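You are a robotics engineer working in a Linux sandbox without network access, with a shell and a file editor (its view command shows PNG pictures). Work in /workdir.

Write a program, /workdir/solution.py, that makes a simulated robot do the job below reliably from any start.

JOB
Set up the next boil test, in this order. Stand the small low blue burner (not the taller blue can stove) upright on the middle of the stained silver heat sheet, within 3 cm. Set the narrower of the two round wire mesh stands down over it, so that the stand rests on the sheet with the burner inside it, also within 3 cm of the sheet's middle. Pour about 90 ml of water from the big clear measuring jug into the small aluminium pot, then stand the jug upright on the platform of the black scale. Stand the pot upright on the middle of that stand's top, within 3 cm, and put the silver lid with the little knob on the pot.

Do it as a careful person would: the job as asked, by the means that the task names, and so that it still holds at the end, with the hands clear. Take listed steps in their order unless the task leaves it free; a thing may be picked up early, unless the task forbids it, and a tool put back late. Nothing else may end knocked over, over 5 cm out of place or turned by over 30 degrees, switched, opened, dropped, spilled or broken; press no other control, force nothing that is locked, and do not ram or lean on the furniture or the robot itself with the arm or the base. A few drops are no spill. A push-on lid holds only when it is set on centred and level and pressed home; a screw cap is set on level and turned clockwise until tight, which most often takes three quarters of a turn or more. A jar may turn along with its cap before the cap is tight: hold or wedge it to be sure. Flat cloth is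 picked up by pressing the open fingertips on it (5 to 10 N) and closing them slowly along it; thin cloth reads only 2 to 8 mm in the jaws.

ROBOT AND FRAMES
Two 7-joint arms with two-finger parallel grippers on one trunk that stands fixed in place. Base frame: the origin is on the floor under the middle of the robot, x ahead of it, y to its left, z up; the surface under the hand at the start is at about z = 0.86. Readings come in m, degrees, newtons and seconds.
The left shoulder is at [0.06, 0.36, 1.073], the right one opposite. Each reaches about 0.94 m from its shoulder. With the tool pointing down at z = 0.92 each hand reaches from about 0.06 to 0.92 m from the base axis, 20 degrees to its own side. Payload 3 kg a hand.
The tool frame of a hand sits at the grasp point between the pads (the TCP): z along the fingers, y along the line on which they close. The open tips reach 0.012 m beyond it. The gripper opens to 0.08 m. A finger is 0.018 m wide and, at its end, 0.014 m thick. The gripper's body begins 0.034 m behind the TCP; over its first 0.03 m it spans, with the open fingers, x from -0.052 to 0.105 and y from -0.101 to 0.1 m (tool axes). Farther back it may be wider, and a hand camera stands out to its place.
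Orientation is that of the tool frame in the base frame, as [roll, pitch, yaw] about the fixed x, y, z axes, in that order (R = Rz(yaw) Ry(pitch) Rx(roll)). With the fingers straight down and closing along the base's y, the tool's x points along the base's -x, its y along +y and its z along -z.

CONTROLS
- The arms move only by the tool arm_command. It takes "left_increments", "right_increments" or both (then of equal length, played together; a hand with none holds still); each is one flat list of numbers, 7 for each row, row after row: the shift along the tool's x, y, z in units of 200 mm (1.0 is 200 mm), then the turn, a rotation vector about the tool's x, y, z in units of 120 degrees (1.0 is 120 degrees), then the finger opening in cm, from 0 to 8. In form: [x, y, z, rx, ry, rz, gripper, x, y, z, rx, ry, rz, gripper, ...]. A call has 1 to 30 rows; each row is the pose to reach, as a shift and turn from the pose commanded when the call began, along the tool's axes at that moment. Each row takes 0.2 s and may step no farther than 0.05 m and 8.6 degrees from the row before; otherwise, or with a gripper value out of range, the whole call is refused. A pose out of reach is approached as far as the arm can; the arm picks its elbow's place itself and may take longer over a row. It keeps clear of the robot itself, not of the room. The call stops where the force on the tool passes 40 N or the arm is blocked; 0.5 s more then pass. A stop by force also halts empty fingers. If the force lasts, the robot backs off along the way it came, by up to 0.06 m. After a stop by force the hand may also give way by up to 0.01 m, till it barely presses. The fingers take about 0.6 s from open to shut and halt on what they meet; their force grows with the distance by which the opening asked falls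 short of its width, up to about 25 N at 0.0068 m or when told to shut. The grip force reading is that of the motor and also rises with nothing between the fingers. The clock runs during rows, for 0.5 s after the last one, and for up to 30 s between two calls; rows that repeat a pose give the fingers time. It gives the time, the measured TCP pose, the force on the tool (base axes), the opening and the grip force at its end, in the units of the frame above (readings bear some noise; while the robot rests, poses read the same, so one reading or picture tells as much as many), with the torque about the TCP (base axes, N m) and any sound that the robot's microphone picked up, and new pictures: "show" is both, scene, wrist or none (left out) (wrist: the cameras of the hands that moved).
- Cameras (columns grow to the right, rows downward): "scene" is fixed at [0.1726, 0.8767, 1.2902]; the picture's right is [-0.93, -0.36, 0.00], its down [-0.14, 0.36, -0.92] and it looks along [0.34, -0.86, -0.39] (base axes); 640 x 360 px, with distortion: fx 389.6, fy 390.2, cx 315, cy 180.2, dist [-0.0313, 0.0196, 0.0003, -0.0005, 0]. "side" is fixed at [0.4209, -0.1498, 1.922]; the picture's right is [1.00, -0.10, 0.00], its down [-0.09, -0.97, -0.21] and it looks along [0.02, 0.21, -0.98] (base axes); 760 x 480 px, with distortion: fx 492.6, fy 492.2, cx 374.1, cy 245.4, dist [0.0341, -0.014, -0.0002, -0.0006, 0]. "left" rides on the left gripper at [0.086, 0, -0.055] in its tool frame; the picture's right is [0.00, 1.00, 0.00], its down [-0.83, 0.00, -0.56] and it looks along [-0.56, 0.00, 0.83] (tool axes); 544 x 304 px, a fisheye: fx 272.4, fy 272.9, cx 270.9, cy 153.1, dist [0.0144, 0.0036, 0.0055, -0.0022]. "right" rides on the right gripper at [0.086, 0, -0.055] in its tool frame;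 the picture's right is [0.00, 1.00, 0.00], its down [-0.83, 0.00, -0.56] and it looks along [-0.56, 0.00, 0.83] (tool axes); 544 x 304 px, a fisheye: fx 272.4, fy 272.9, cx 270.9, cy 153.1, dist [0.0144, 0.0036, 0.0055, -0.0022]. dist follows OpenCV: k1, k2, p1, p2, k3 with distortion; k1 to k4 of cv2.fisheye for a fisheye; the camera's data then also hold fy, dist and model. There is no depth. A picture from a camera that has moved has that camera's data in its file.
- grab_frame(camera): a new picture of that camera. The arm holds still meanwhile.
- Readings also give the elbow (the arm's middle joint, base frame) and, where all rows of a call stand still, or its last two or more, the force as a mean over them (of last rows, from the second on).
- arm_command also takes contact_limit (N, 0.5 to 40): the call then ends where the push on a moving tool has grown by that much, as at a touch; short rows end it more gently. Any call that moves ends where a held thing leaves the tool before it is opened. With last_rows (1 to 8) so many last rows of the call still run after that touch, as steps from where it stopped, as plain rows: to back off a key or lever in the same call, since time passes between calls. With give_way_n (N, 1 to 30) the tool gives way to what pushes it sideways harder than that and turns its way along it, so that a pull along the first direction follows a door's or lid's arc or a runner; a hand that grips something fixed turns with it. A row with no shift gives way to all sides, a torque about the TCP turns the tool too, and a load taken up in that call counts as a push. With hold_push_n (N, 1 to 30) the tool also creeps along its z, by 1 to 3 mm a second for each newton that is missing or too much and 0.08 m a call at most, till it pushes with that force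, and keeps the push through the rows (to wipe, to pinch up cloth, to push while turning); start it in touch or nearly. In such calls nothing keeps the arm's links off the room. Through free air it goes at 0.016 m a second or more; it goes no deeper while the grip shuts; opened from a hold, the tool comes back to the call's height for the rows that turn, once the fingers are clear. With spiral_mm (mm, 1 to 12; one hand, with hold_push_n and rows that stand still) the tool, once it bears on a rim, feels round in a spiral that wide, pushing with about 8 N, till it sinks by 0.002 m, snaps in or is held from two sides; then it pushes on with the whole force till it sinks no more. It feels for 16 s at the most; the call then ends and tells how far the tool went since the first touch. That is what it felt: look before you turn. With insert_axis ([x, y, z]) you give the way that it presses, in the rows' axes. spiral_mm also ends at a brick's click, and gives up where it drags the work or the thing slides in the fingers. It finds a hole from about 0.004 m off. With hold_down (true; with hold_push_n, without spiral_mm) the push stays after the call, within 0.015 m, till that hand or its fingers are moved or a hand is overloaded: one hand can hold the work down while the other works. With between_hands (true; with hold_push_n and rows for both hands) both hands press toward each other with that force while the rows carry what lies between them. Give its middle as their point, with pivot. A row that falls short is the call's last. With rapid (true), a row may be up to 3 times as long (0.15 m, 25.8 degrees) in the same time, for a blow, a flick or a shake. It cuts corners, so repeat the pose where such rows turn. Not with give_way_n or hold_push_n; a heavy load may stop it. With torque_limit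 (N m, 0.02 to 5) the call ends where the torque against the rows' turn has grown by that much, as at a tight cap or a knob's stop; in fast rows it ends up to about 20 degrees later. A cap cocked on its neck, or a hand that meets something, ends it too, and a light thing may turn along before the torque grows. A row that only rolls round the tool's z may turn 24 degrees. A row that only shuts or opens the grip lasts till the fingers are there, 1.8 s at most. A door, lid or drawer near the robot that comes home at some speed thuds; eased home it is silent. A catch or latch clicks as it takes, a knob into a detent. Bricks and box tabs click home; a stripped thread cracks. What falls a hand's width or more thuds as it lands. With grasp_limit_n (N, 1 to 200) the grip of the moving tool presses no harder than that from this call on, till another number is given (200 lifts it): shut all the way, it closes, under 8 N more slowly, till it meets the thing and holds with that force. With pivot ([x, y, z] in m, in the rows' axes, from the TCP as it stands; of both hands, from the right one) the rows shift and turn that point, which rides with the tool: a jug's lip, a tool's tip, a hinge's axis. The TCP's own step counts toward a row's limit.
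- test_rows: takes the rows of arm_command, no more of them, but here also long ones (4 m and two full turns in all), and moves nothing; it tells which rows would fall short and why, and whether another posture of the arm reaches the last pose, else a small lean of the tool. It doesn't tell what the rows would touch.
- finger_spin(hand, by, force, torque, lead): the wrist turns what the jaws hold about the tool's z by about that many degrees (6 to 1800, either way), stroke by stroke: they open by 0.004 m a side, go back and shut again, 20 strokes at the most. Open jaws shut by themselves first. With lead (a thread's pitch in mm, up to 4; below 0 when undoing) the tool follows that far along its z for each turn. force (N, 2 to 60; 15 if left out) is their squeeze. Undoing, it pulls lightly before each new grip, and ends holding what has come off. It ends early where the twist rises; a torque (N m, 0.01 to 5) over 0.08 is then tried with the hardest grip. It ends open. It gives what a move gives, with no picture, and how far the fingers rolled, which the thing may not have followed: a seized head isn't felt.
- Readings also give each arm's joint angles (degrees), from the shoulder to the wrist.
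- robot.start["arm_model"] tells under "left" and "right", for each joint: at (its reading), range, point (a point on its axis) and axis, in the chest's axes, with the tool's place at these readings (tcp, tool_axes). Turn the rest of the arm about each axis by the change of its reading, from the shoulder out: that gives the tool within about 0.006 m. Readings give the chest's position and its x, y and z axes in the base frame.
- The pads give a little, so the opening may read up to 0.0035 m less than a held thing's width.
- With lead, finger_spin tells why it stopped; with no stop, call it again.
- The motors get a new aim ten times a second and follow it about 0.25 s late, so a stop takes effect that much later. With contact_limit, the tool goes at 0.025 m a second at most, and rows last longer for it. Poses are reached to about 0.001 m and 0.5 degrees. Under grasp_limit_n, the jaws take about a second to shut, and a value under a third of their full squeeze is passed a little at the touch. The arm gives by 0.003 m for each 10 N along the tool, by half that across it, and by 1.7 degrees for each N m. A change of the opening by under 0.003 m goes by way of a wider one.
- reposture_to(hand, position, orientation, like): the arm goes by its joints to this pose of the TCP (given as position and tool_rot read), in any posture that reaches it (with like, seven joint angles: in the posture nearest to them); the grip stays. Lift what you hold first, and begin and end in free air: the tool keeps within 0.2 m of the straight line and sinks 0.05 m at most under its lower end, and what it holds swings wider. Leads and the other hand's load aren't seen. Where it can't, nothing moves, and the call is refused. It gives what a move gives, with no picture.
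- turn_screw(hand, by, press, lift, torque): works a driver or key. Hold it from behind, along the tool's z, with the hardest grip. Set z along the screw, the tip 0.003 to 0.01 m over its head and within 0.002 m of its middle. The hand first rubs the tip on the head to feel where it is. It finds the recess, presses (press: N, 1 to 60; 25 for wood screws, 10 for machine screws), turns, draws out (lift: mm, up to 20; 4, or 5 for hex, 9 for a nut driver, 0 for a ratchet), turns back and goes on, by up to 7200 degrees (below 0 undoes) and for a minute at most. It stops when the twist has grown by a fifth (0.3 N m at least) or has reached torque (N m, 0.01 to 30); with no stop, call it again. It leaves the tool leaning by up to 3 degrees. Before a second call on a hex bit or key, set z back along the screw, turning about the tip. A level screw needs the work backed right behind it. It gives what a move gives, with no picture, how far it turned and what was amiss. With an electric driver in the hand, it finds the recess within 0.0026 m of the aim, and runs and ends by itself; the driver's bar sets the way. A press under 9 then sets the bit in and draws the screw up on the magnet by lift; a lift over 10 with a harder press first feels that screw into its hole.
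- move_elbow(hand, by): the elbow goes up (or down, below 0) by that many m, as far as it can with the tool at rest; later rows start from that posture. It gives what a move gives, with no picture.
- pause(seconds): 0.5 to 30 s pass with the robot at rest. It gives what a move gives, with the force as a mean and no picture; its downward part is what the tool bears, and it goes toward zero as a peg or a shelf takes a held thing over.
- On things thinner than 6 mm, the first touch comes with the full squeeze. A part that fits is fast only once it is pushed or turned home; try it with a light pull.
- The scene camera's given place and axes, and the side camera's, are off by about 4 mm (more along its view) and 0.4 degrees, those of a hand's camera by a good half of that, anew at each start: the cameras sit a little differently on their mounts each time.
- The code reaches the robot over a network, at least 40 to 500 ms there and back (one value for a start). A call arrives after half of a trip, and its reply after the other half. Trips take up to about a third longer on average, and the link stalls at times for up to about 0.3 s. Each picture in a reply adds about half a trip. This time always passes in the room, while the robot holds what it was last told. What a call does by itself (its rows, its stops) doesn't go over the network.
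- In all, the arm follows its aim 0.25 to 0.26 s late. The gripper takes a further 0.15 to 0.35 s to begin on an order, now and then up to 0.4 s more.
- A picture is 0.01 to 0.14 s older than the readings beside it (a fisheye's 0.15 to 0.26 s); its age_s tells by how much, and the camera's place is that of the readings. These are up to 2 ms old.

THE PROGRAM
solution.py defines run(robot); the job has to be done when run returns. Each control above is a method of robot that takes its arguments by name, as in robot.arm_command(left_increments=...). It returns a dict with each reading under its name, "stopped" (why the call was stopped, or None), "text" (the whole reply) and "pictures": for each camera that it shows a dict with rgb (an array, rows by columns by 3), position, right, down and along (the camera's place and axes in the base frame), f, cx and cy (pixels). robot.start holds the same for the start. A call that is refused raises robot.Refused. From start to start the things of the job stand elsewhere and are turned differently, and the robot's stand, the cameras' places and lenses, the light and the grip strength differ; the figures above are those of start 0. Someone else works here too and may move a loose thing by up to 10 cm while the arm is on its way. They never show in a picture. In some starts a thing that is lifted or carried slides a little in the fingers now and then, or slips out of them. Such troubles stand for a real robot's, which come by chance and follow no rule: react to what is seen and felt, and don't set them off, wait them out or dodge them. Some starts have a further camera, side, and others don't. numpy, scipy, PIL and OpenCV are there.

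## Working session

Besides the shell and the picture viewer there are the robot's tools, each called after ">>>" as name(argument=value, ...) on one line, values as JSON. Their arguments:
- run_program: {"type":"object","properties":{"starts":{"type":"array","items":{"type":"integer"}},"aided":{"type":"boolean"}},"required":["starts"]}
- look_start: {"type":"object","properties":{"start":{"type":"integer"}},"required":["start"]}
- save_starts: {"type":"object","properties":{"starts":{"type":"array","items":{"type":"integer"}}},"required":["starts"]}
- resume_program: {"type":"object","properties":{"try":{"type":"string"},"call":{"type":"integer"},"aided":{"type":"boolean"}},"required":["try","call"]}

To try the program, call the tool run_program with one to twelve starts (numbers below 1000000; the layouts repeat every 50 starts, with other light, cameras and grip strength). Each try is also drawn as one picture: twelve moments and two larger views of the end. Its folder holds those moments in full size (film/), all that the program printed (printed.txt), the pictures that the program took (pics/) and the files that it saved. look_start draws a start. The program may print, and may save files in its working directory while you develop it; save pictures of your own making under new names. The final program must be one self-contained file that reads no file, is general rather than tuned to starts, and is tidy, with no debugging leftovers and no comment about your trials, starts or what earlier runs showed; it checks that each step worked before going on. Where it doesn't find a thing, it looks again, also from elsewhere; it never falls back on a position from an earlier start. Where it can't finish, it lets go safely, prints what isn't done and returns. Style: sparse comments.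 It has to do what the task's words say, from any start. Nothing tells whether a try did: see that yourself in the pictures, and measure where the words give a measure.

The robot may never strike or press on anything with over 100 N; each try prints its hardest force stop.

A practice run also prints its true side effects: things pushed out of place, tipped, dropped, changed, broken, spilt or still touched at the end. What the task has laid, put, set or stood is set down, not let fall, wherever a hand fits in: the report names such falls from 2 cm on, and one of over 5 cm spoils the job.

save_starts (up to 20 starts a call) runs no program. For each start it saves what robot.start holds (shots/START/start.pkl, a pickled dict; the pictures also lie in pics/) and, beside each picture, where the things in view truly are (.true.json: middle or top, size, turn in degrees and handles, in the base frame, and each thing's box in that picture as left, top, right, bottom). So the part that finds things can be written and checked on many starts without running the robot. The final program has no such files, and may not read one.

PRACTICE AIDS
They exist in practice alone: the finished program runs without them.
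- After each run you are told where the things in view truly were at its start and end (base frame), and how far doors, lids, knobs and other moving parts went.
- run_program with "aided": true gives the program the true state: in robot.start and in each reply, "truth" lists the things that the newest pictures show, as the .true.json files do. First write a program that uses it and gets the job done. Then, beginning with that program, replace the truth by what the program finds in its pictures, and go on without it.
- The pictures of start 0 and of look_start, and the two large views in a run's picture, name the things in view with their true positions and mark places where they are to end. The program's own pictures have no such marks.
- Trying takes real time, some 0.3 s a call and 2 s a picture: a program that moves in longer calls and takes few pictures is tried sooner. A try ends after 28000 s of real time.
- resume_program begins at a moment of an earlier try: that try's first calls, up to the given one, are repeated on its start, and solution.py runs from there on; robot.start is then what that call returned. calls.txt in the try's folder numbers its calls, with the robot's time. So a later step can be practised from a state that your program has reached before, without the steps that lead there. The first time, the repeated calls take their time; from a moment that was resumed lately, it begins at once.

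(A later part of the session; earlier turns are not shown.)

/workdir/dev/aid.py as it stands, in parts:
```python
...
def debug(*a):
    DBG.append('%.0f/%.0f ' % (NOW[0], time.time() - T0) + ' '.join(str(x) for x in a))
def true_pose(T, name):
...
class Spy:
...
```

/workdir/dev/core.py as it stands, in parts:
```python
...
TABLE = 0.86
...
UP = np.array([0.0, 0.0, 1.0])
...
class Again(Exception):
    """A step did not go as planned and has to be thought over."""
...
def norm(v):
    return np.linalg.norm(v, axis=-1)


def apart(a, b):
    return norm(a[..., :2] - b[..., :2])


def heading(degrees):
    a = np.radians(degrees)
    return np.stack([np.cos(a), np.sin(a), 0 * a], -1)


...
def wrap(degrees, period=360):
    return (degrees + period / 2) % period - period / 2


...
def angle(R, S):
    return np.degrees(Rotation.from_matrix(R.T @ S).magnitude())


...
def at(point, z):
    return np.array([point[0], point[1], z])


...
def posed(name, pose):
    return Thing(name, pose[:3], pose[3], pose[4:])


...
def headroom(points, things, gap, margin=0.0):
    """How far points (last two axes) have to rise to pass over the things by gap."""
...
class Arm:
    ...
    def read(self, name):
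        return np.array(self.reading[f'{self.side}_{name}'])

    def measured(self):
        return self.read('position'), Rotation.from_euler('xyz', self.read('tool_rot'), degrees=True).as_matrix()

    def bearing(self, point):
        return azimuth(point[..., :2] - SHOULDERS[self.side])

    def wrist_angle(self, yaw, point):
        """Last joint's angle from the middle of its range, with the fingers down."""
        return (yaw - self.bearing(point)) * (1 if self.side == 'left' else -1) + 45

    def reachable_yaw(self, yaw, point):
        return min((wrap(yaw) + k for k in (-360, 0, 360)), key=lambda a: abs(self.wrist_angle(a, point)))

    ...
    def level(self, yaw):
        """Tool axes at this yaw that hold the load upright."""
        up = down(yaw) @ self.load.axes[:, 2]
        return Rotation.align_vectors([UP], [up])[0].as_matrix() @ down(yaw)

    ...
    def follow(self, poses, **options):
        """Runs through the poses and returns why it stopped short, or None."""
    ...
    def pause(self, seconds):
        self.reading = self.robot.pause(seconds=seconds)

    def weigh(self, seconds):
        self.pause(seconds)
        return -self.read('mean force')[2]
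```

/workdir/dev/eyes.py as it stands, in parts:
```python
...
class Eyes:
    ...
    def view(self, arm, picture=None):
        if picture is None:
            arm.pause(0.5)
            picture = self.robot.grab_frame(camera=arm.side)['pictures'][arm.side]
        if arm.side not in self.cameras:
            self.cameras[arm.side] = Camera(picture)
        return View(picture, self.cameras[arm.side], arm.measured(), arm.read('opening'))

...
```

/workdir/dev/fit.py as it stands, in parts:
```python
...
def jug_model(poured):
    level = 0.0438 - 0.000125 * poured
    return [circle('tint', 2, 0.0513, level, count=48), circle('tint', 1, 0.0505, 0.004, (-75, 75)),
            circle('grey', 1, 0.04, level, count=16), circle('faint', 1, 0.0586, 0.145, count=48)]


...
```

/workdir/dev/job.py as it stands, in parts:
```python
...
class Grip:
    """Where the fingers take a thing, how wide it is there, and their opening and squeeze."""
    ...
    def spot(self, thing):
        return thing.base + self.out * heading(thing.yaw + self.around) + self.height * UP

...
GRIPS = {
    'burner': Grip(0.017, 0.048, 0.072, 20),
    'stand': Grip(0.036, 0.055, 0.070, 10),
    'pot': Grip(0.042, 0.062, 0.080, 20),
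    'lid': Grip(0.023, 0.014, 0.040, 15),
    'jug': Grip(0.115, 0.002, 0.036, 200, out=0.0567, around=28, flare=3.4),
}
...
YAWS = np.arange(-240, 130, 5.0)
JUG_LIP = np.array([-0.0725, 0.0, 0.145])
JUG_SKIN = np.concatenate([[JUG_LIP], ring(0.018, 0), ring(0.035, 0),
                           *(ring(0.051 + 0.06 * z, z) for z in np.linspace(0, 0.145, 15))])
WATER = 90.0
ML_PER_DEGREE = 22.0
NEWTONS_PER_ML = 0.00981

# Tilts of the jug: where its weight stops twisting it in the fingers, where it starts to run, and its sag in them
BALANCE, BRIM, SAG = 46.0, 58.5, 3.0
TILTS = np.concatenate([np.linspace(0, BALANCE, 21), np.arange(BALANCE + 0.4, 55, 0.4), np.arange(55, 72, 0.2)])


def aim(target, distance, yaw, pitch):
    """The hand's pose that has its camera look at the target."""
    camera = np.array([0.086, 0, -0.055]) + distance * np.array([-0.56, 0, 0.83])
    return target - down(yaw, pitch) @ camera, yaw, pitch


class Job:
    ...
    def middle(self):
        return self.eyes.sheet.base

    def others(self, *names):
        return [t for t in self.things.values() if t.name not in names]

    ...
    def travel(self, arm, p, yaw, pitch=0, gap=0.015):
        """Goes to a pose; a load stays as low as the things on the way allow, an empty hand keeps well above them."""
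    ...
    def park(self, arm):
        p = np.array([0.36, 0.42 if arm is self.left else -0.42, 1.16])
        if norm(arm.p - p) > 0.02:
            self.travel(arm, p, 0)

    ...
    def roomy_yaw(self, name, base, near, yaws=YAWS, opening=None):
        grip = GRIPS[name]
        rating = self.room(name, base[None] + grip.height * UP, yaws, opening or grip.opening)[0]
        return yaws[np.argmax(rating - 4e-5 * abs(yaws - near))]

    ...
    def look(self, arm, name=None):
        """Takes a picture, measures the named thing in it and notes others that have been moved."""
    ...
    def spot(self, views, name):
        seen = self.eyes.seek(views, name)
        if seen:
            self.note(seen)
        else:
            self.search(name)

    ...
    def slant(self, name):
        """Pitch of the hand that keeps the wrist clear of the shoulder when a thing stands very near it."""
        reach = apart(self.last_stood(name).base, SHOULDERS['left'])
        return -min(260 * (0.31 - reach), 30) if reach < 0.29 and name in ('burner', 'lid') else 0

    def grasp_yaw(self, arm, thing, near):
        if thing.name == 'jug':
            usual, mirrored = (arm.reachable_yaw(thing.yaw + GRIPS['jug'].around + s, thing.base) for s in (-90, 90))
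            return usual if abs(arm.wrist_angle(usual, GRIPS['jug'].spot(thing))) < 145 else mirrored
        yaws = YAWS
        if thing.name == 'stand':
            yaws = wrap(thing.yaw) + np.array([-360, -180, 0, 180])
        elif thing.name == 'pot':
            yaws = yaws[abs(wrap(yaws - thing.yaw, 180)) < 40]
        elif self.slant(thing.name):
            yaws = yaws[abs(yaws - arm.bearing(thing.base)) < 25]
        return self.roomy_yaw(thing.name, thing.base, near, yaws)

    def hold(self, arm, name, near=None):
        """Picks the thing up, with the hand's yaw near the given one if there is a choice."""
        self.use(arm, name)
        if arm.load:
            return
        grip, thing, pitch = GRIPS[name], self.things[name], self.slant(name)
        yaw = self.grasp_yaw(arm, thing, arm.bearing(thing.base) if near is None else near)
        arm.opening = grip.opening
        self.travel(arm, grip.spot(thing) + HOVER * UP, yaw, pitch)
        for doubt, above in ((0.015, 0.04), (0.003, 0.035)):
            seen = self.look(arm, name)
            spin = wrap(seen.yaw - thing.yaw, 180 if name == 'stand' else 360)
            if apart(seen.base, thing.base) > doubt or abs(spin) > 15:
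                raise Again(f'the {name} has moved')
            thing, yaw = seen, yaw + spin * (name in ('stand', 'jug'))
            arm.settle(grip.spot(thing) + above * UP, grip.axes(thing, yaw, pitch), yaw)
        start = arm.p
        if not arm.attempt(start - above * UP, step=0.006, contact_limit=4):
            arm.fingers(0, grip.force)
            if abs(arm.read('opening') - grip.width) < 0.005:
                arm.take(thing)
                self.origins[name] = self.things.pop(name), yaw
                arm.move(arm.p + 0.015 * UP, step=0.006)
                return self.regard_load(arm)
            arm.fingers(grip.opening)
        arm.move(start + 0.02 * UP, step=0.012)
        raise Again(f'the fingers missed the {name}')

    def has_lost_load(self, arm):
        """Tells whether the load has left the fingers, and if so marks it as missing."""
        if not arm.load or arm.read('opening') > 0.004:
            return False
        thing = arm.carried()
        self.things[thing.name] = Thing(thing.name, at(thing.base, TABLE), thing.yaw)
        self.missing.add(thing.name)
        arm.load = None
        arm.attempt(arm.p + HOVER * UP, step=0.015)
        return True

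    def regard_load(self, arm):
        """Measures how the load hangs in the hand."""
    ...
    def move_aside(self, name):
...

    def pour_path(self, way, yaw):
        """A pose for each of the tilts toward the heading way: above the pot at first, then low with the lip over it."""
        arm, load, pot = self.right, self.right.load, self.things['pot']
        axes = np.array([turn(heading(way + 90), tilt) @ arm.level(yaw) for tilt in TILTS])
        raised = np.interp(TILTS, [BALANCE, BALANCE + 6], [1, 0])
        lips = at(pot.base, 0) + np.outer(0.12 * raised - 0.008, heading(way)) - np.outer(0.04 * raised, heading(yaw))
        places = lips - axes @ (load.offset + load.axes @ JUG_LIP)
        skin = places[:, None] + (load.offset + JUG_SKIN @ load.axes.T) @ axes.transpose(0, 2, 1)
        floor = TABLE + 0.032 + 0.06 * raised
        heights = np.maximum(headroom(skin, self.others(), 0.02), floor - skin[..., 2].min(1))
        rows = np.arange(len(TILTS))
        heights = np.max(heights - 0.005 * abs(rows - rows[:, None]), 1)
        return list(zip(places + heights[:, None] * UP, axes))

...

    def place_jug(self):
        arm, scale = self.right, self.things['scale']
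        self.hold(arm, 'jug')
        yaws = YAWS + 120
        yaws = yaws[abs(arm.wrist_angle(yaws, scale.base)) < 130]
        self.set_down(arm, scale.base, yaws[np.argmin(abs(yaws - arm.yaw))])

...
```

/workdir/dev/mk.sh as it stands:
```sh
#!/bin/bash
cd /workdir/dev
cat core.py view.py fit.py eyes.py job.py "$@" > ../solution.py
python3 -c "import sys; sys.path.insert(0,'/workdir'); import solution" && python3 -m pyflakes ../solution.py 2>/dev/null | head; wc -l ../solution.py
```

```bash
cd /workdir/dev; cp job.py old/job_019.py; python3 - <<'EOF'
s=open('job.py').read()
def rep(a,b,n=1):
    global s
    assert s.count(a)==n,(a,s.count(a))
    s=s.replace(a,b)
def cut(a,b,new):
    global s
    i=s.index(a); j=s.index(b,i); s=s[:i]+new+s[j:]
rep("'jug': Grip(0.115, 0.002, 0.036","'jug': Grip(0.115, 0.004, 0.036")
cut("WATER = 90.0","def aim(","""WATER = 90.0
NEWTONS_PER_ML = 0.00981
ML_PER_DEGREE = 22.0
BRIM = 60.0  # the tilt at which the full jug starts to run
TILTS = np.arange(0, 78, 0.1)


""")
cut("    def grasp_yaw(","    def hold(","""    def plan_grasp(self, arm, thing, near):
        \"\"\"The grip and the hand's yaw; the jug is pinched by its wall, on either side of the handle.\"\"\"
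        grip, yaws = GRIPS[thing.name], YAWS
        if thing.name == 'jug':
            yaw = arm.reachable_yaw(thing.yaw + grip.around - 90, thing.base)
            if abs(arm.wrist_angle(yaw, grip.spot(thing))) < 145:
                return grip, yaw
            return replace(grip, around=-grip.around), arm.reachable_yaw(thing.yaw - grip.around + 90, thing.base)
        if thing.name == 'stand':
            yaws = wrap(thing.yaw) + np.array([-360, -180, 0, 180])
        elif thing.name == 'pot':
            yaws = yaws[abs(wrap(yaws - thing.yaw, 180)) < 40]
        elif self.slant(thing.name):
            yaws = yaws[abs(yaws - arm.bearing(thing.base)) < 25]
        return grip, self.roomy_yaw(thing.name, thing.base, near, yaws)

""")
rep("""        grip, thing, pitch = GRIPS[name], self.things[name], self.slant(name)
        yaw = self.grasp_yaw(arm, thing, arm.bearing(thing.base) if near is None else near)
""","""        thing, pitch = self.things[name], self.slant(name)
        grip, yaw = self.plan_grasp(arm, thing, arm.bearing(thing.base) if near is None else near)
""")
rep("if abs(arm.read('opening') - grip.width) < 0.005:","if abs(arm.read('opening') - grip.width) < min(0.005, 0.7 * grip.width):")
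rep("if not arm.load or arm.read('opening') > 0.004:","if not arm.load or arm.read('opening') > 0.25 * GRIPS[arm.load.name].width:")
cut("    def pour_path(","    def place_jug(",'''    def pour_path(self):
        """A pose for each of the tilts: high beside the pot at first, then low with the lip over its middle."""
        arm, load, pot = self.right, self.right.load, self.things['pot']
        way = arm.bearing(pot.base) - 110
        yaw = arm.reachable_yaw(way - 90 * np.sign(load.offset[1]), pot.base)
        axes = Rotation.from_rotvec(np.outer(TILTS, heading(way + 90)), degrees=True).as_matrix() @ arm.level(yaw)
        raised = np.interp(TILTS, [0, 54], [1, 0])
        lips = at(pot.base, 0) + np.outer(0.165 * raised - 0.008, heading(way)) - np.outer(0.03 * raised, heading(yaw))
        places = lips - axes @ (load.offset + load.axes @ self.lip())
        skin = places[:, None] + (load.offset + JUG_SKIN @ load.axes.T) @ axes.transpose(0, 2, 1)
        floor = TABLE + 0.028 + 0.072 * raised
        heights = np.maximum(headroom(skin, self.others(), 0.017), floor - skin[..., 2].min(1))
        heights = np.max(heights - 0.004 * abs(TILTS - TILTS[:, None]), 1)
        return yaw, list(zip(places + heights[:, None] * UP, axes))

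    def lip(self):
        return JUG_LIP

    def tip(self, path, tilt, rate):
        """Moves along the path to this tilt, by rate degrees a row, and returns the tilt measured."""
        arm = self.right
        start = angle(path[0][1], arm.R)
        tilts = np.linspace(start, tilt, int(abs(tilt - start) / rate) + 2)[1:]
        stopped = arm.follow([path[np.argmin(abs(TILTS - t))] for t in tilts])
        if stopped:
            raise Again(f'the pour was cut short: {stopped}')
        return angle(path[0][1], arm.measured()[1])

    def splash(self, path, amount):
        """Tips the jug briskly to just short of running, slowly on for about this amount, and rights it again."""
        goal = self.brim + amount / ML_PER_DEGREE
        try:
            self.tip(path, self.brim - 2, 2.5)
            for tilt in np.arange(goal - 0.3, goal + 1.5, 0.2):
                self.brim = self.tip(path, tilt, 0.25)
                if self.brim > goal - 0.1:
                    break
            self.right.pause(2)
        finally:
            self.tip(path, 0, 2.0)

    def gauge(self):
        """Weighs the jug to learn how much has left it; the nearer the mark, the longer."""
        arm = self.right
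        weights = [arm.weigh(30)]
        if self.full_weight is None:
            weights += [arm.weigh(30), arm.weigh(30)]
        elif self.full_weight - weights[0] > 0.2 * WATER * NEWTONS_PER_ML:
            weights.append(arm.weigh(30))
        self.regard_load(arm)
        self.full_weight = self.full_weight or np.mean(weights)
        self.water = max(self.full_weight - np.mean(weights), 0) / NEWTONS_PER_ML
        self.eyes.models['jug'] = jug_model(self.water)

    def pour(self):
        """One careful splash, measured out from what the earlier ones gave."""
        arm = self.right
        if not arm.load:
            self.hold(arm, 'jug')
            self.brim -= 1  # each new grip holds the jug a little differently
        yaw, path = self.pour_path()
        self.travel(arm, path[0][0], yaw)
        self.gauge()
        pot = self.things['pot']
        if apart(self.look(arm, 'pot').base, pot.base) > 0.006:
            raise Again('the pot has moved')
        self.poured = self.water > WATER - 6
        if not self.poured:
            self.splash(self.pour_path()[1], WATER - self.water if self.water > 0.25 * WATER else 0.7 * WATER)

''')
open('job.py','w').write(s)
EOF
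cat > x4.py <<'EOF'

def run(robot):
    robot = Spy(robot); TRUTH.update({t['name']: t for t in robot.start.get('truth') or []})
    job = Job(robot); JOB.append(job); arm = job.right
    try:
        for n in ('jug', 'pot', 'scale', 'lid', 'burner', 'stand'):
            job.things[n] = posed(n, true_pose(TRUTH, n))
        job.eyes.sheet = posed('sheet', true_pose(TRUTH, 'sheet'))
        job.overview = [job.eyes.view(a, robot.start['pictures'][a.side]) for a in (job.left, job.right)]
        def lip():
            d = arm.load.axes.T @ arm.load.offset; d[2] = 0
            return (JUG_LIP + 0.0586 * d / norm(d) + 0.145 * UP) / 2
        job.lip = lip
        job.move_aside('pot')
        tip = job.tip
        def spy_tip(path, tilt, rate):
            r = tip(path, tilt, rate)
            if rate < 1 and r > 60.5 and not getattr(job, 'shot', 0) > 1:
                job.shot = getattr(job, 'shot', 0) + 1
                for c in ('left', 'right'): rep = robot.grab_frame(camera=c)
                j = [x for x in rep['truth'] if x['name'] == 'water jug'][0]; debug('TIPPED', tilt, r, j['tilt'])
            return r
        job.tip = spy_tip
        job.hold(arm, 'jug'); job.brim -= 1
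        job.use = lambda *a: None
        job.travel(job.left, *aim(job.things['pot'].top, 0.22, -150, 40))
        for _ in range(6):
            if not job.poured: job.pour()
        job.park(job.left)
        job.place_jug()
    except Exception:
        debug(traceback.format_exc()); print(traceback.format_exc()[-150:])
    pickle.dump((LOG, {s: (c.mount, c.wood) for s, c in JOB[0].eyes.cameras.items()}), open('log.pkl', 'wb')); pickle.dump(CALLS, open('calls.pkl', 'wb')); open('dbg.txt', 'w').write('\n'.join(DBG) + '\n')
EOF
grep -h "set_down pot" ../runs/01[458]*/dbg.txt | awk '$6<900' | cut -c1-70 | head -20; python3 - <<'EOF'
from PIL import Image
import glob
print(sorted(glob.glob('/workdir/runs/018_start5/film/*'))[:20])
EOF
```

```text
98/150 set_down pot [444.3 198.5 860. ] 0
106/158 set_down pot [644.3 -56.  860. ] 0
94/229 set_down pot [525.2 -36.8 862. ] -30
529/1087 set_down pot [585.4  77.2 899. ] -30
89/226 set_down pot [574.8  62.9 862. ] 0
676/1477 set_down pot [638.  176.9 899. ] -10
99/236 set_down pot [575.   64.4 862. ] 0
89/221 set_down pot [644.8 -51.6 860. ] 0
566/1207 set_down pot [734.2 227.7 899. ] 0
102/221 set_down pot [574.2  63.6 862. ] -5
841/1788 set_down pot [635.  178.2 899. ] -5
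104/219 set_down pot [574.7  64.  862. ] 0
1167/2424 set_down pot [635.5 178.1 899. ] 0
102/223 set_down pot [645.  -51.4 860. ] 0
94/210 set_down pot [469.2 158.8 860. ] -45
681/1409 set_down pot [634. 227. 899.] -25
['/workdir/runs/018_start5/film/00_0s.png', '/workdir/runs/018_start5/film/01_40s.png', '/workdir/runs/018_start5/film/02_91s.png', '/workdir/runs/018_start5/film/03_109s.png', '/workdir/runs/018_start5/film/04_139s.png', '/workdir/runs/018_start5/film/05_173s.png', '/workdir/runs/018_start5/film/06_218s.png', '/workdir/runs/018_start5/film/07_299s.png', '/workdir/runs/018_start5/film/08_418s.png', '/workdir/runs/018_start5/film/09_509s.png', '/workdir/runs/018_start5/film/10_637s.png', '/workdir/runs/018_start5/film/11_748s.png']
```

```bash
cd /workdir/dev; python3 - <<'EOF'
s=open('x4.py').read()
s=s.replace("job.travel(job.left, *aim(job.things['pot'].top, 0.22, -150, 40))","job.travel(job.left, np.array([0.33, 0.36, 1.02]), -45, 30)")
s=s.replace("for c in ('left', 'right'): rep","for c in ('left', 'scene', 'right'): rep")
open('x4.py','w').write(s)
EOF
./mk.sh aid.py x4.py
```

```text
1285 ../solution.py
```

>>> run_program(starts=[0,2], aided=true)

```text
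start 0: the program ran to its end; ended at 437 s after 108 calls; force stops 0; side effects: spilled 29 ml or g; something was spilt; picture: runs/020_start0/film.png
truly, at the start (base frame, m): small blue burner middle [0.442, 0.072, 0.871], turned -154.0 degrees; aluminium heat sheet middle [0.694, 0.179, 0.861], turned -90.0 degrees; small mesh pot stand middle [0.739, 0.218, 0.88], turned -62.0 degrees; water jug middle [0.54, -0.127, 0.932], turned 0.0 degrees; aluminium pot middle [0.711, 0.113, 0.891], turned -90.0 degrees; scale platform top [0.512, -0.27, 0.878], turned -90.0 degrees; small mesh pot stand top top [0.739, 0.218, 0.898], turned -90.0 degrees; aluminium pot lid middle [0.382, 0.411, 0.87], turned 106.0 degrees; thermometer probe middle [0.856, 0.072, 0.981], turned -90.0 degrees; white bottle cap middle [0.74, -0.195, 0.867], turned -90.0 degrees; kit bin lid middle [0.938, -0.075, 1.023], turned to -0.0 degrees (shut 0.0, open 110.0); enamel mug middle [0.7, -0.32, 0.9], turned -120.0 degrees; braided probe lead middle [0.863, 0.062, 0.937]; clear water bottle middle [0.852, 0.079, 0.958], turned -90.0 degrees; dark weighing dish middle [0.853, -0.032, 0.875], turned -90.0 degrees; thermometer power button middle [0.847, -0.235, 0.888], slid to -0.0 (shut 0.0, open 0.002)
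truly, at the end (base frame, m): small blue burner middle [0.442, 0.072, 0.871], turned -154.0 degrees; aluminium heat sheet middle [0.694, 0.179, 0.861], turned -90.0 degrees; small mesh pot stand middle [0.739, 0.218, 0.88], turned -62.0 degrees; water jug middle [0.512, -0.255, 0.95], turned 81.0 degrees; aluminium pot middle [0.526, 0.138, 0.889], turned -90.0 degrees; scale platform top [0.512, -0.27, 0.878], turned -90.0 degrees; small mesh pot stand top top [0.739, 0.218, 0.898], turned -90.0 degrees; aluminium pot lid middle [0.382, 0.411, 0.87], turned 106.0 degrees; scale power button middle [0.432, -0.227, 0.876], slid to -0.0 (shut 0.0, open 0.002); black digital scale middle [0.49, -0.27, 0.869], turned -90.0 degrees; scale tare button middle [0.432, -0.313, 0.876], slid to -0.0 (shut 0.0, open 0.002); teaspoon middle [0.605, -0.35, 0.867], turned -87.0 degrees; enamel mug middle [0.7, -0.32, 0.9], turned -120.0 degrees; white bottle cap middle [0.74, -0.195, 0.867], turned -90.0 degrees; sponge middle [0.64, -0.515, 0.876]; steel tea infuser middle [0.75, -0.435, 0.912], turned -90.0 degrees
truly, parts that move: kit bin lid turns from 0 (shut) to 110 (open) degrees: -0 at the start, -0 to -0 on the way, -0 at the end; thermometer power button slides from 0 (shut) to 2 (open) mm: -0 at the start, -0 to -0 on the way, -0 at the end; scale tare button slides from 0 (shut) to 2 (open) mm: -0 at the start, -0 to -0 on the way, -0 at the end; scale power button slides from 0 (shut) to 2 (open) mm: -0 at the start, -0 to -0 on the way, -0 at the end; lighter trigger slides from 0 (shut) to 3 (open) mm: -0 at the start, -0 to -0 on the way, -0 at the end

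start 2: the program ran to its end; ended at 16 s after 8 calls; force stops 0; side effects: none; picture: runs/020_start2/film.png
truly, at the start (base frame, m): small blue burner middle [0.481, 0.351, 0.871], turned -38.0 degrees; aluminium heat sheet middle [0.694, 0.179, 0.861], turned -90.0 degrees; small mesh pot stand middle [0.739, 0.218, 0.88], turned -62.0 degrees; water jug middle [0.422, -0.027, 0.932], turned 10.0 degrees; aluminium pot middle [0.711, 0.113, 0.891], turned -90.0 degrees; scale platform top [0.512, -0.27, 0.878], turned -90.0 degrees; small mesh pot stand top top [0.739, 0.218, 0.898], turned -90.0 degrees; aluminium pot lid middle [0.452, 0.143, 0.87], turned 33.0 degrees; enamel mug middle [0.7, -0.32, 0.9], turned -120.0 degrees; white bottle cap middle [0.74, -0.195, 0.867], turned -90.0 degrees; black digital scale middle [0.49, -0.27, 0.869], turned -90.0 degrees; kit bin lid middle [0.938, -0.075, 1.023], turned to -0.0 degrees (shut 0.0, open 110.0); thermometer power button middle [0.847, -0.235, 0.888], slid to -0.0 (shut 0.0, open 0.002); scale power button middle [0.432, -0.227, 0.876], slid to -0.0 (shut 0.0, open 0.002); thermometer probe middle [0.856, 0.072, 0.981], turned -90.0 degrees; teaspoon middle [0.605, -0.35, 0.867], turned -87.0 degrees
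truly, at the end (base frame, m): small blue burner middle [0.481, 0.351, 0.871], turned -38.0 degrees; aluminium heat sheet middle [0.694, 0.179, 0.861], turned -90.0 degrees; small mesh pot stand middle [0.739, 0.218, 0.88], turned -62.0 degrees; water jug middle [0.422, -0.027, 0.932], turned 10.0 degrees; aluminium pot middle [0.711, 0.113, 0.891], turned -90.0 degrees; scale platform top [0.512, -0.27, 0.878], turned -90.0 degrees; small mesh pot stand top top [0.739, 0.218, 0.898], turned -90.0 degrees; aluminium pot lid middle [0.452, 0.143, 0.87], turned 33.0 degrees; clear water bottle middle [0.852, 0.079, 0.958], turned -90.0 degrees; braided probe lead middle [0.863, 0.062, 0.937]; thermometer probe middle [0.856, 0.072, 0.981], turned -90.0 degrees; silver snuffer cap middle [0.849, 0.221, 0.869], turned -90.0 degrees; brass grommet middle [0.884, 0.027, 0.864], turned -90.0 degrees; dark weighing dish middle [0.853, -0.032, 0.875], turned -90.0 degrees; flat brown burner middle [0.815, 0.285, 0.867], turned -30.0 degrees; tall blue can stove middle [0.882, 0.315, 0.885], turned -78.0 degrees
truly, parts that move: kit bin lid turns from 0 (shut) to 110 (open) degrees: -0 at the start, -0 to -0 on the way, -0 at the end; thermometer power button slides from 0 (shut) to 2 (open) mm: -0 at the start, -0 to -0 on the way, -0 at the end; scale power button slides from 0 (shut) to 2 (open) mm: -0 at the start, -0 to -0 on the way, -0 at the end; scale tare button slides from 0 (shut) to 2 (open) mm: -0 at the start, -0 to -0 on the way, -0 at the end; lighter trigger slides from 0 (shut) to 3 (open) mm: -0 at the start, -0 to -0 on the way, -0 at the end
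, name)
    ~~~~~~~~~^^^^^^^^^^^
  File "solution.py", line 892, in hold
    raise Again(f'the {name} has moved')
<run_path>.Again: the pot has moved
```

```bash
cd /workdir/runs/020_start0; grep -v "fit \|pic " dbg.txt | cut -c1-140; grep -E "fit (jug|pot)" dbg.txt | cut -c1-110 | tail -22; ls pics | grep png | tr '\n' ' '; cat ../020_start2/dbg.txt | head -8 | cut -c1-150
```

```text
0/0 == move_aside pot
19/38 fingers 0 0.0621 None
22/46 set_down pot [520.  139.5 860. ] 0
34/68 fingers 0.08 0.0799 None
38/75    MOVED aluminium pot [0.529, 0.138, 0.902] -> [0.526, 0.138, 0.889] -90.0 0
61/106 fingers 0 0.0039 None
69/119 REACH time: 69.2 left_position: [0.3334, 0.3635, 1.0251] left_tool_rot: [179.9, 28.9, 136.2] left_wrist_force: [-0.2, -0.3, -0.3] lef
69/119 == pour
106/166 weigh 30 4.52
137/204 weigh 30 4.52
167/242 weigh 30 4.53
169/247 gauge 0.0
171/253 splash 63.0 from 59.0
182/316 TIPPED 61.56363636363636 61.49990422515479 62
184/330 TIPPED 61.763636363636365 61.799837564517325 62
195/353 splashed to 61.8
195/353 == pour
228/392 weigh 30 4.52
229/397 gauge 0.3
231/402 splash 63.0 from 61.8
256/582 splashed to 64.8
256/582 == pour
288/639 weigh 30 4.32
319/698 weigh 30 4.28
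320/704 gauge 22.8
322/711 splash 67.2 from 64.8
348/898 splashed to 68.0
348/898 == pour
380/961 weigh 30 3.67
411/1027 weigh 30 3.7
412/1034 gauge 85.5
418/1048 == place_jug
418/1048 set_down jug [ 512. -270.  878.] 25
433/1085 fingers 0.036 0.0362 None
437/1093    MOVED water jug [0.509, -0.259, 0.979] -> [0.512, -0.255, 0.95] 81.0 0
437/1093   orient jug 87->81 err [0.3 0.6 0.3] 0d tilt 0
28/57   fit pot 0.60 shift [ 1.  -0.1 -0.6] err [-1.6  0.5  1.6] 0d tilt 0 
28/57   fit pot 0.65 shift [ 0.2 -3.  -4.1] err [-1.4 -2.5 -2.5] 0d tilt 0 [-2.1  3.2]
38/75   fit pot 0.61 shift [1.1 1.4 0. ] err [0.2 1.1 0.3] 0d tilt 0 
47/89   fit jug 0.63 shift [-0.4  0.3  0. ] err [-0.4  0.3  0. ] 0d tilt 0 
52/96   fit jug 0.60 shift [0.3 0.3 0. ] err [-0.1  0.7  0. ] 0d tilt 0 
64/112   fit jug 0.57 shift [ 1.3  3.1 -3.1] err [ 0.3  1.1 -1.4] 6d tilt 1 
64/113   fit jug 0.57 shift [0. 0. 0.] err [ 0.3  1.1 -1.4] 6d tilt 1 [ 0.4 -0.3]
169/247   fit jug 0.60 shift [ 2.2 -0.3 -0.3] err [ 1.5 -0.5 -2. ] 5d tilt 1 
169/247   fit jug 0.61 shift [ 0.1  0.  -0. ] err [ 1.6 -0.4 -2. ] 5d tilt 1 [-0.2 -0.4]
171/252   fit pot 0.65 shift [ 0.5 -1.5  0. ] err [ 0.7 -0.4  0.3] 0d tilt 0 
229/396   fit jug 0.60 shift [-0.4  0.  -0. ] err [ 1.7 -0.3 -2.1] 5d tilt 1 
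229/397   fit jug 0.60 shift [0.3 0.5 0.3] err [ 2.   0.2 -1.8] 5d tilt 1 [ 0.4 -0.1]
231/402   fit pot 0.66 shift [-0.   0.4  0. ] err [0.6 0.  0.3] 0d tilt 0 
320/704   fit jug 0.53 shift [-0.8  1.5 -0.1] err [ 0.8  1.8 -1.2] 6d tilt 1 
320/704   fit jug 0.54 shift [-0.  -0.1  0.3] err [ 0.8  1.6 -0.8] 6d tilt 1 [0.8 0.2]
322/711   fit pot 0.65 shift [ 0.  -0.3  0. ] err [ 0.7 -0.2  0.3] 0d tilt 0 
412/1034   fit jug 0.47 shift [  3.2  -1.6 -10.7] err [  3.2  -0.4 -11.6] 5d tilt 1 
412/1034   fit jug 0.47 shift [-1.7 -0.2  0. ] err [  1.5  -0.6 -11.6] 5d tilt 1 [-1.   1.7]
414/1040   fit pot 0.64 shift [-0.1  0.1  0. ] err [ 0.6 -0.1  0.3] 0d tilt 0 
424/1066   fit jug 0.57 shift [-1.7 -0.1  9.5] err [ 1.9 -0.7 -2.2] 6d tilt 0 
424/1066   fit jug 0.58 shift [ 0.1  0.4 -0.5] err [ 2.  -0.3 -2.7] 6d tilt 0 [-1.5  0.1]
437/1093   fit jug 0.54 shift [-1.9  1.2  0. ] err [0.3 0.6 0.3] 6d tilt 0 
000_left.png 000_right.png 000_scene.png 000_side.png 005_left.png 008_left.png 016_left.png 020_left.png 028_left.png 033_right.png 038_right.png 048_right.png 060_right.png 062_right.png 066_left.png 067_scene.png 068_right.png 070_left.png 071_scene.png 072_right.png 081_right.png 083_right.png 100_right.png 102_right.png 118_right.png 120_right.png 124_right.png 133_right.png 0/0 pic 0 run<<module><_run_code
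0/0 pic 1 run<<module><_run_code
0/0 == move_aside pot
9/17 pic 2 look<hold<move_aside
9/18   fit stand 0.49 shift [0.8 1.1 0. ] err [0.8 1.1 0. ] -0d tilt 0 
9/18   fit pot 0.49 shift [-0.2 -1.4  0. ] err [-0.2 -1.4  0. ] 0d tilt 0 
15/32 pic 3 look<hold<move_aside
15/32   fit pot 0.47 shift [ 1.3 -2.9  0. ] err [ 1.1 -4.3  0. ] 0d tilt 0 
```

```bash
cd /workdir/runs/020_start0; ls film; python3 - <<'EOF'
import cv2,numpy as np
a=[cv2.imread(f'pics/{n}.png') for n in ('060_right','072_right','118_right','070_left')]
cv2.imwrite('/workdir/m.png',np.vstack([np.hstack(a[:2]),np.hstack(a[2:])]))
EOF
```

```text
00_0s.png
01_19s.png
02_32s.png
03_52s.png
04_64s.png
05_137s.png
06_177s.png
07_194s.png
08_242s.png
09_319s.png
10_380s.png
11_437s.png
```

View /workdir/m.png

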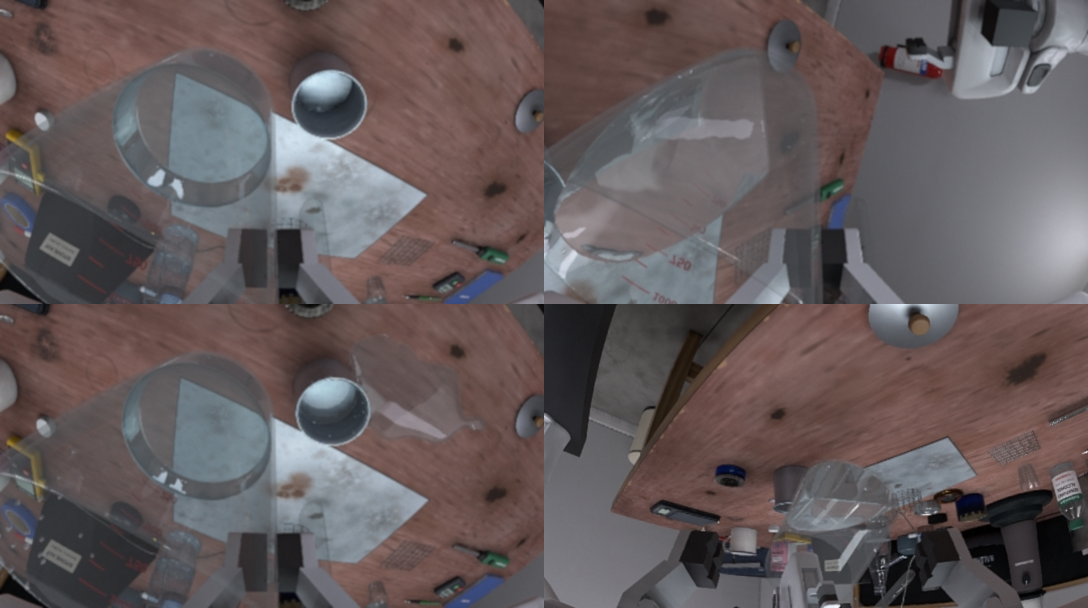

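```bash
cd /workdir/dev; cat p9.py; cat p11.py; python3 p9.py 015_start26 015_start35 018_start26 018_start35 018_start5 018_start20 | cut -c1-170 | head -60
```

```text
from lib import *
# jumps of the held jug in the tool frame
for run in sys.argv[1:]:
    C=pickle.load(open(f'/workdir/runs/{run}/calls.pkl','rb')); last=None; out=[]; prev=None; dist=0; moving=0; tprev=0
    for i,(k,kw,r) in enumerate(C):
        if k=='grab_frame' or 'right_position' not in r: continue
        pos=np.array(r['right_position']); R=Rotation.from_euler('xyz',r['right_tool_rot'],degrees=True).as_matrix(); op=r['right_opening']; t=r['time']
        j=[x for x in r.get('truth') or [] if x['name']=='water jug']
        if op>0.06 or not j: prev=None; continue
        if prev is not None:
            dist+=norm(pos-prev[0]); moving+=(t-prev[2])*(k=='arm_command')
        c=(R.T@(np.array(j[0]['centre'])-pos))*1000; T=np.degrees(np.arccos(np.clip(-R[2,2],-1,1)))
        if last is None or norm(c-last)>2.0:
            out.append(f"t{t:.0f} mv{moving:.0f} d{dist:.2f} {k[:5]} T{prev[1] if prev else 0:.0f}>{T:.0f} op{op*1000:.1f} {np.round(c).astype(int)} lean{j[0]['tilt']-T:.0f}"); last=c
        prev=pos,T,t
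    print(run,f'ff{r["right_finger_force"]}',f'moving {moving:.0f} dist {dist:.2f}'); print('   '+'\n   '.join(out[:14]))
from lib import *
for d in sorted(glob.glob('/workdir/runs/01[2-8]*')):
    if not os.path.exists(d+'/calls.pkl'): continue
    C=pickle.load(open(d+'/calls.pkl','rb')); out=[]; tot={}
    for side in ('left','right'):
        last=None; mv=0; tp=0; name=None; n=0
        for k,kw,r in C:
            if k=='grab_frame' or side+'_position' not in r: continue
            pos=np.array(r[side+'_position']); R=Rotation.from_euler('xyz',r[side+'_tool_rot'],degrees=True).as_matrix(); t=r['time']; dt=t-tp; tp=t
            if r[side+'_finger_force']<5 or r[side+'_opening']<0.004: last=None; continue
            T=[x for x in r.get('truth') or [] if x['name'] in list(NAMES.values())[:5] and norm(np.array(x['centre'])-pos)<(0.1 if side=='right' else 0.025) and (x['name']=='water jug')==(side=='right')]
            if not T: continue
            x=min(T,key=lambda x:norm(np.array(x['centre'])-pos)); name=[a for a,b in NAMES.items() if b==x['name']][0]
            c=(R.T@(np.array(x['centre'])-pos))*1000
            if last is None: last=c; n=0; continue
            n+=1; tot[name]=tot.get(name,0)+dt*(k=='arm_command')
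            if norm(c-last)>2.0: out.append(f"{name}@{t:.0f}#{n}:{(c-last)[2]:.0f}"); last=c
    print(d[14:],{a:round(b) for a,b in tot.items()},' '.join(out))
015_start26 ff0.0 moving 0 dist 0.00
   
015_start35 ff0.0 moving 94 dist 1.37
   t208 mv0 d0.00 arm_c T0>0 op48.2 [  0 -63  44] lean1
   t439 mv70 d1.09 arm_c T0>59 op47.8 [  0 -60  49] lean3
018_start26 ff0.0 moving 201 dist 2.75
   t288 mv0 d0.00 arm_c T0>0 op48.0 [  0 -63  43] lean-0
   t300 mv11 d0.23 arm_c T0>0 op47.8 [  0 -59  51] lean3
   t762 mv99 d1.43 arm_c T55>55 op47.2 [ -1 -60  53] lean4
018_start35 ff25.0 moving 163 dist 3.37
   t230 mv0 d0.00 arm_c T0>0 op48.0 [  1 -63  44] lean-0
   t235 mv4 d0.07 arm_c T0>0 op47.8 [  0 -61  49] lean3
   t244 mv9 d0.35 arm_c T0>1 op47.3 [  0 -59  52] lean3
   t532 mv67 d1.08 arm_c T58>49 op46.7 [  2 -61  55] lean2
   t858 mv132 d1.93 arm_c T46>23 op0.2 [ 71 -73 198] lean63
   t860 mv132 d1.93 pause T23>23 op0.2 [ 70 -75 197] lean63
   t863 mv134 d2.00 arm_c T23>23 op0.2 [  70 -100  257] lean63
   t866 mv137 d2.10 arm_c T23>15 op0.2 [-30  52 185] lean71
   t870 mv140 d2.14 arm_c T15>15 op0.2 [-114   71  162] lean71
   t877 mv146 d2.44 arm_c T15>12 op0.2 [-219  189  218] lean74
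   t882 mv149 d2.61 arm_c T12>12 op0.2 [-101   69  242] lean74
   t887 mv153 d2.92 arm_c T12>12 op0.2 [-328  265  195] lean74
   t892 mv157 d3.12 arm_c T12>12 op0.2 [-249   95  212] lean74
   t899 mv163 d3.37 arm_c T12>0 op0.2 [-169  390  247] lean86
018_start5 ff0.1 moving 104 dist 1.48
   t252 mv0 d0.00 arm_c T0>0 op48.7 [  0 -63  43] lean1
   t254 mv2 d0.02 arm_c T0>1 op47.9 [  0 -61  49] lean1
   t473 mv56 d0.66 arm_c T61>55 op47.4 [  1 -61  52] lean3
   t642 mv99 d1.47 arm_c T0>0 op46.4 [  1 -59  59] lean4
018_start20 ff0.1 moving 158 dist 2.57
   t230 mv0 d0.00 arm_c T0>0 op48.5 [  0 -63  44] lean-0
   t232 mv2 d0.01 arm_c T0>0 op47.9 [  1 -61  49] lean3
   t238 mv7 d0.28 arm_c T0>0 op47.1 [  0 -59  56] lean4
   t454 mv49 d0.94 arm_c T47>1 op46.6 [  1 -60  60] lean3
```

```bash
cd /workdir/dev; python3 - <<'EOF'
from lib import *
for d in sorted(glob.glob('/workdir/runs/01[2-8]*')+glob.glob('/workdir/runs/020*')):
    if not os.path.exists(d+'/calls.pkl'): continue
    C=pickle.load(open(d+'/calls.pkl','rb'))
    W=[r for k,kw,r in C if k=='pause' and kw['seconds']==30][:3]
    if len(W)<3: continue
    R=Rotation.from_euler('xyz',W[0]['right_tool_rot'],degrees=True).as_matrix()
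    F=np.array([r['right_mean force'] for r in W])
    print(d[14:],'T%.0f'%np.degrees(np.arccos(-R[2,2])),np.round(F.mean(0),2),np.round(F[:,2],2))
EOF
```

```text
014_start1 T1 [ 0.01  0.01 -4.03] [-4.54 -3.9  -3.66]
015_start22 T0 [ 0.02  0.01 -4.5 ] [-4.53 -4.52 -4.45]
015_start24 T0 [ 0.01  0.02 -4.49] [-4.48 -4.49 -4.5 ]
015_start35 T0 [-0.01  0.01 -4.51] [-4.52 -4.52 -4.5 ]
018_start20 T46 [-0.01 -0.02 -4.49] [-4.48 -4.51 -4.48]
018_start26 T46 [-0.01  0.01 -4.51] [-4.51 -4.53 -4.5 ]
018_start35 T46 [ 0.    0.03 -4.51] [-4.51 -4.49 -4.52]
018_start5 T46 [ 0.04  0.01 -4.51] [-4.5  -4.53 -4.49]
020_start0 T4 [ 0.02  0.   -4.52] [-4.52 -4.52 -4.53]
```

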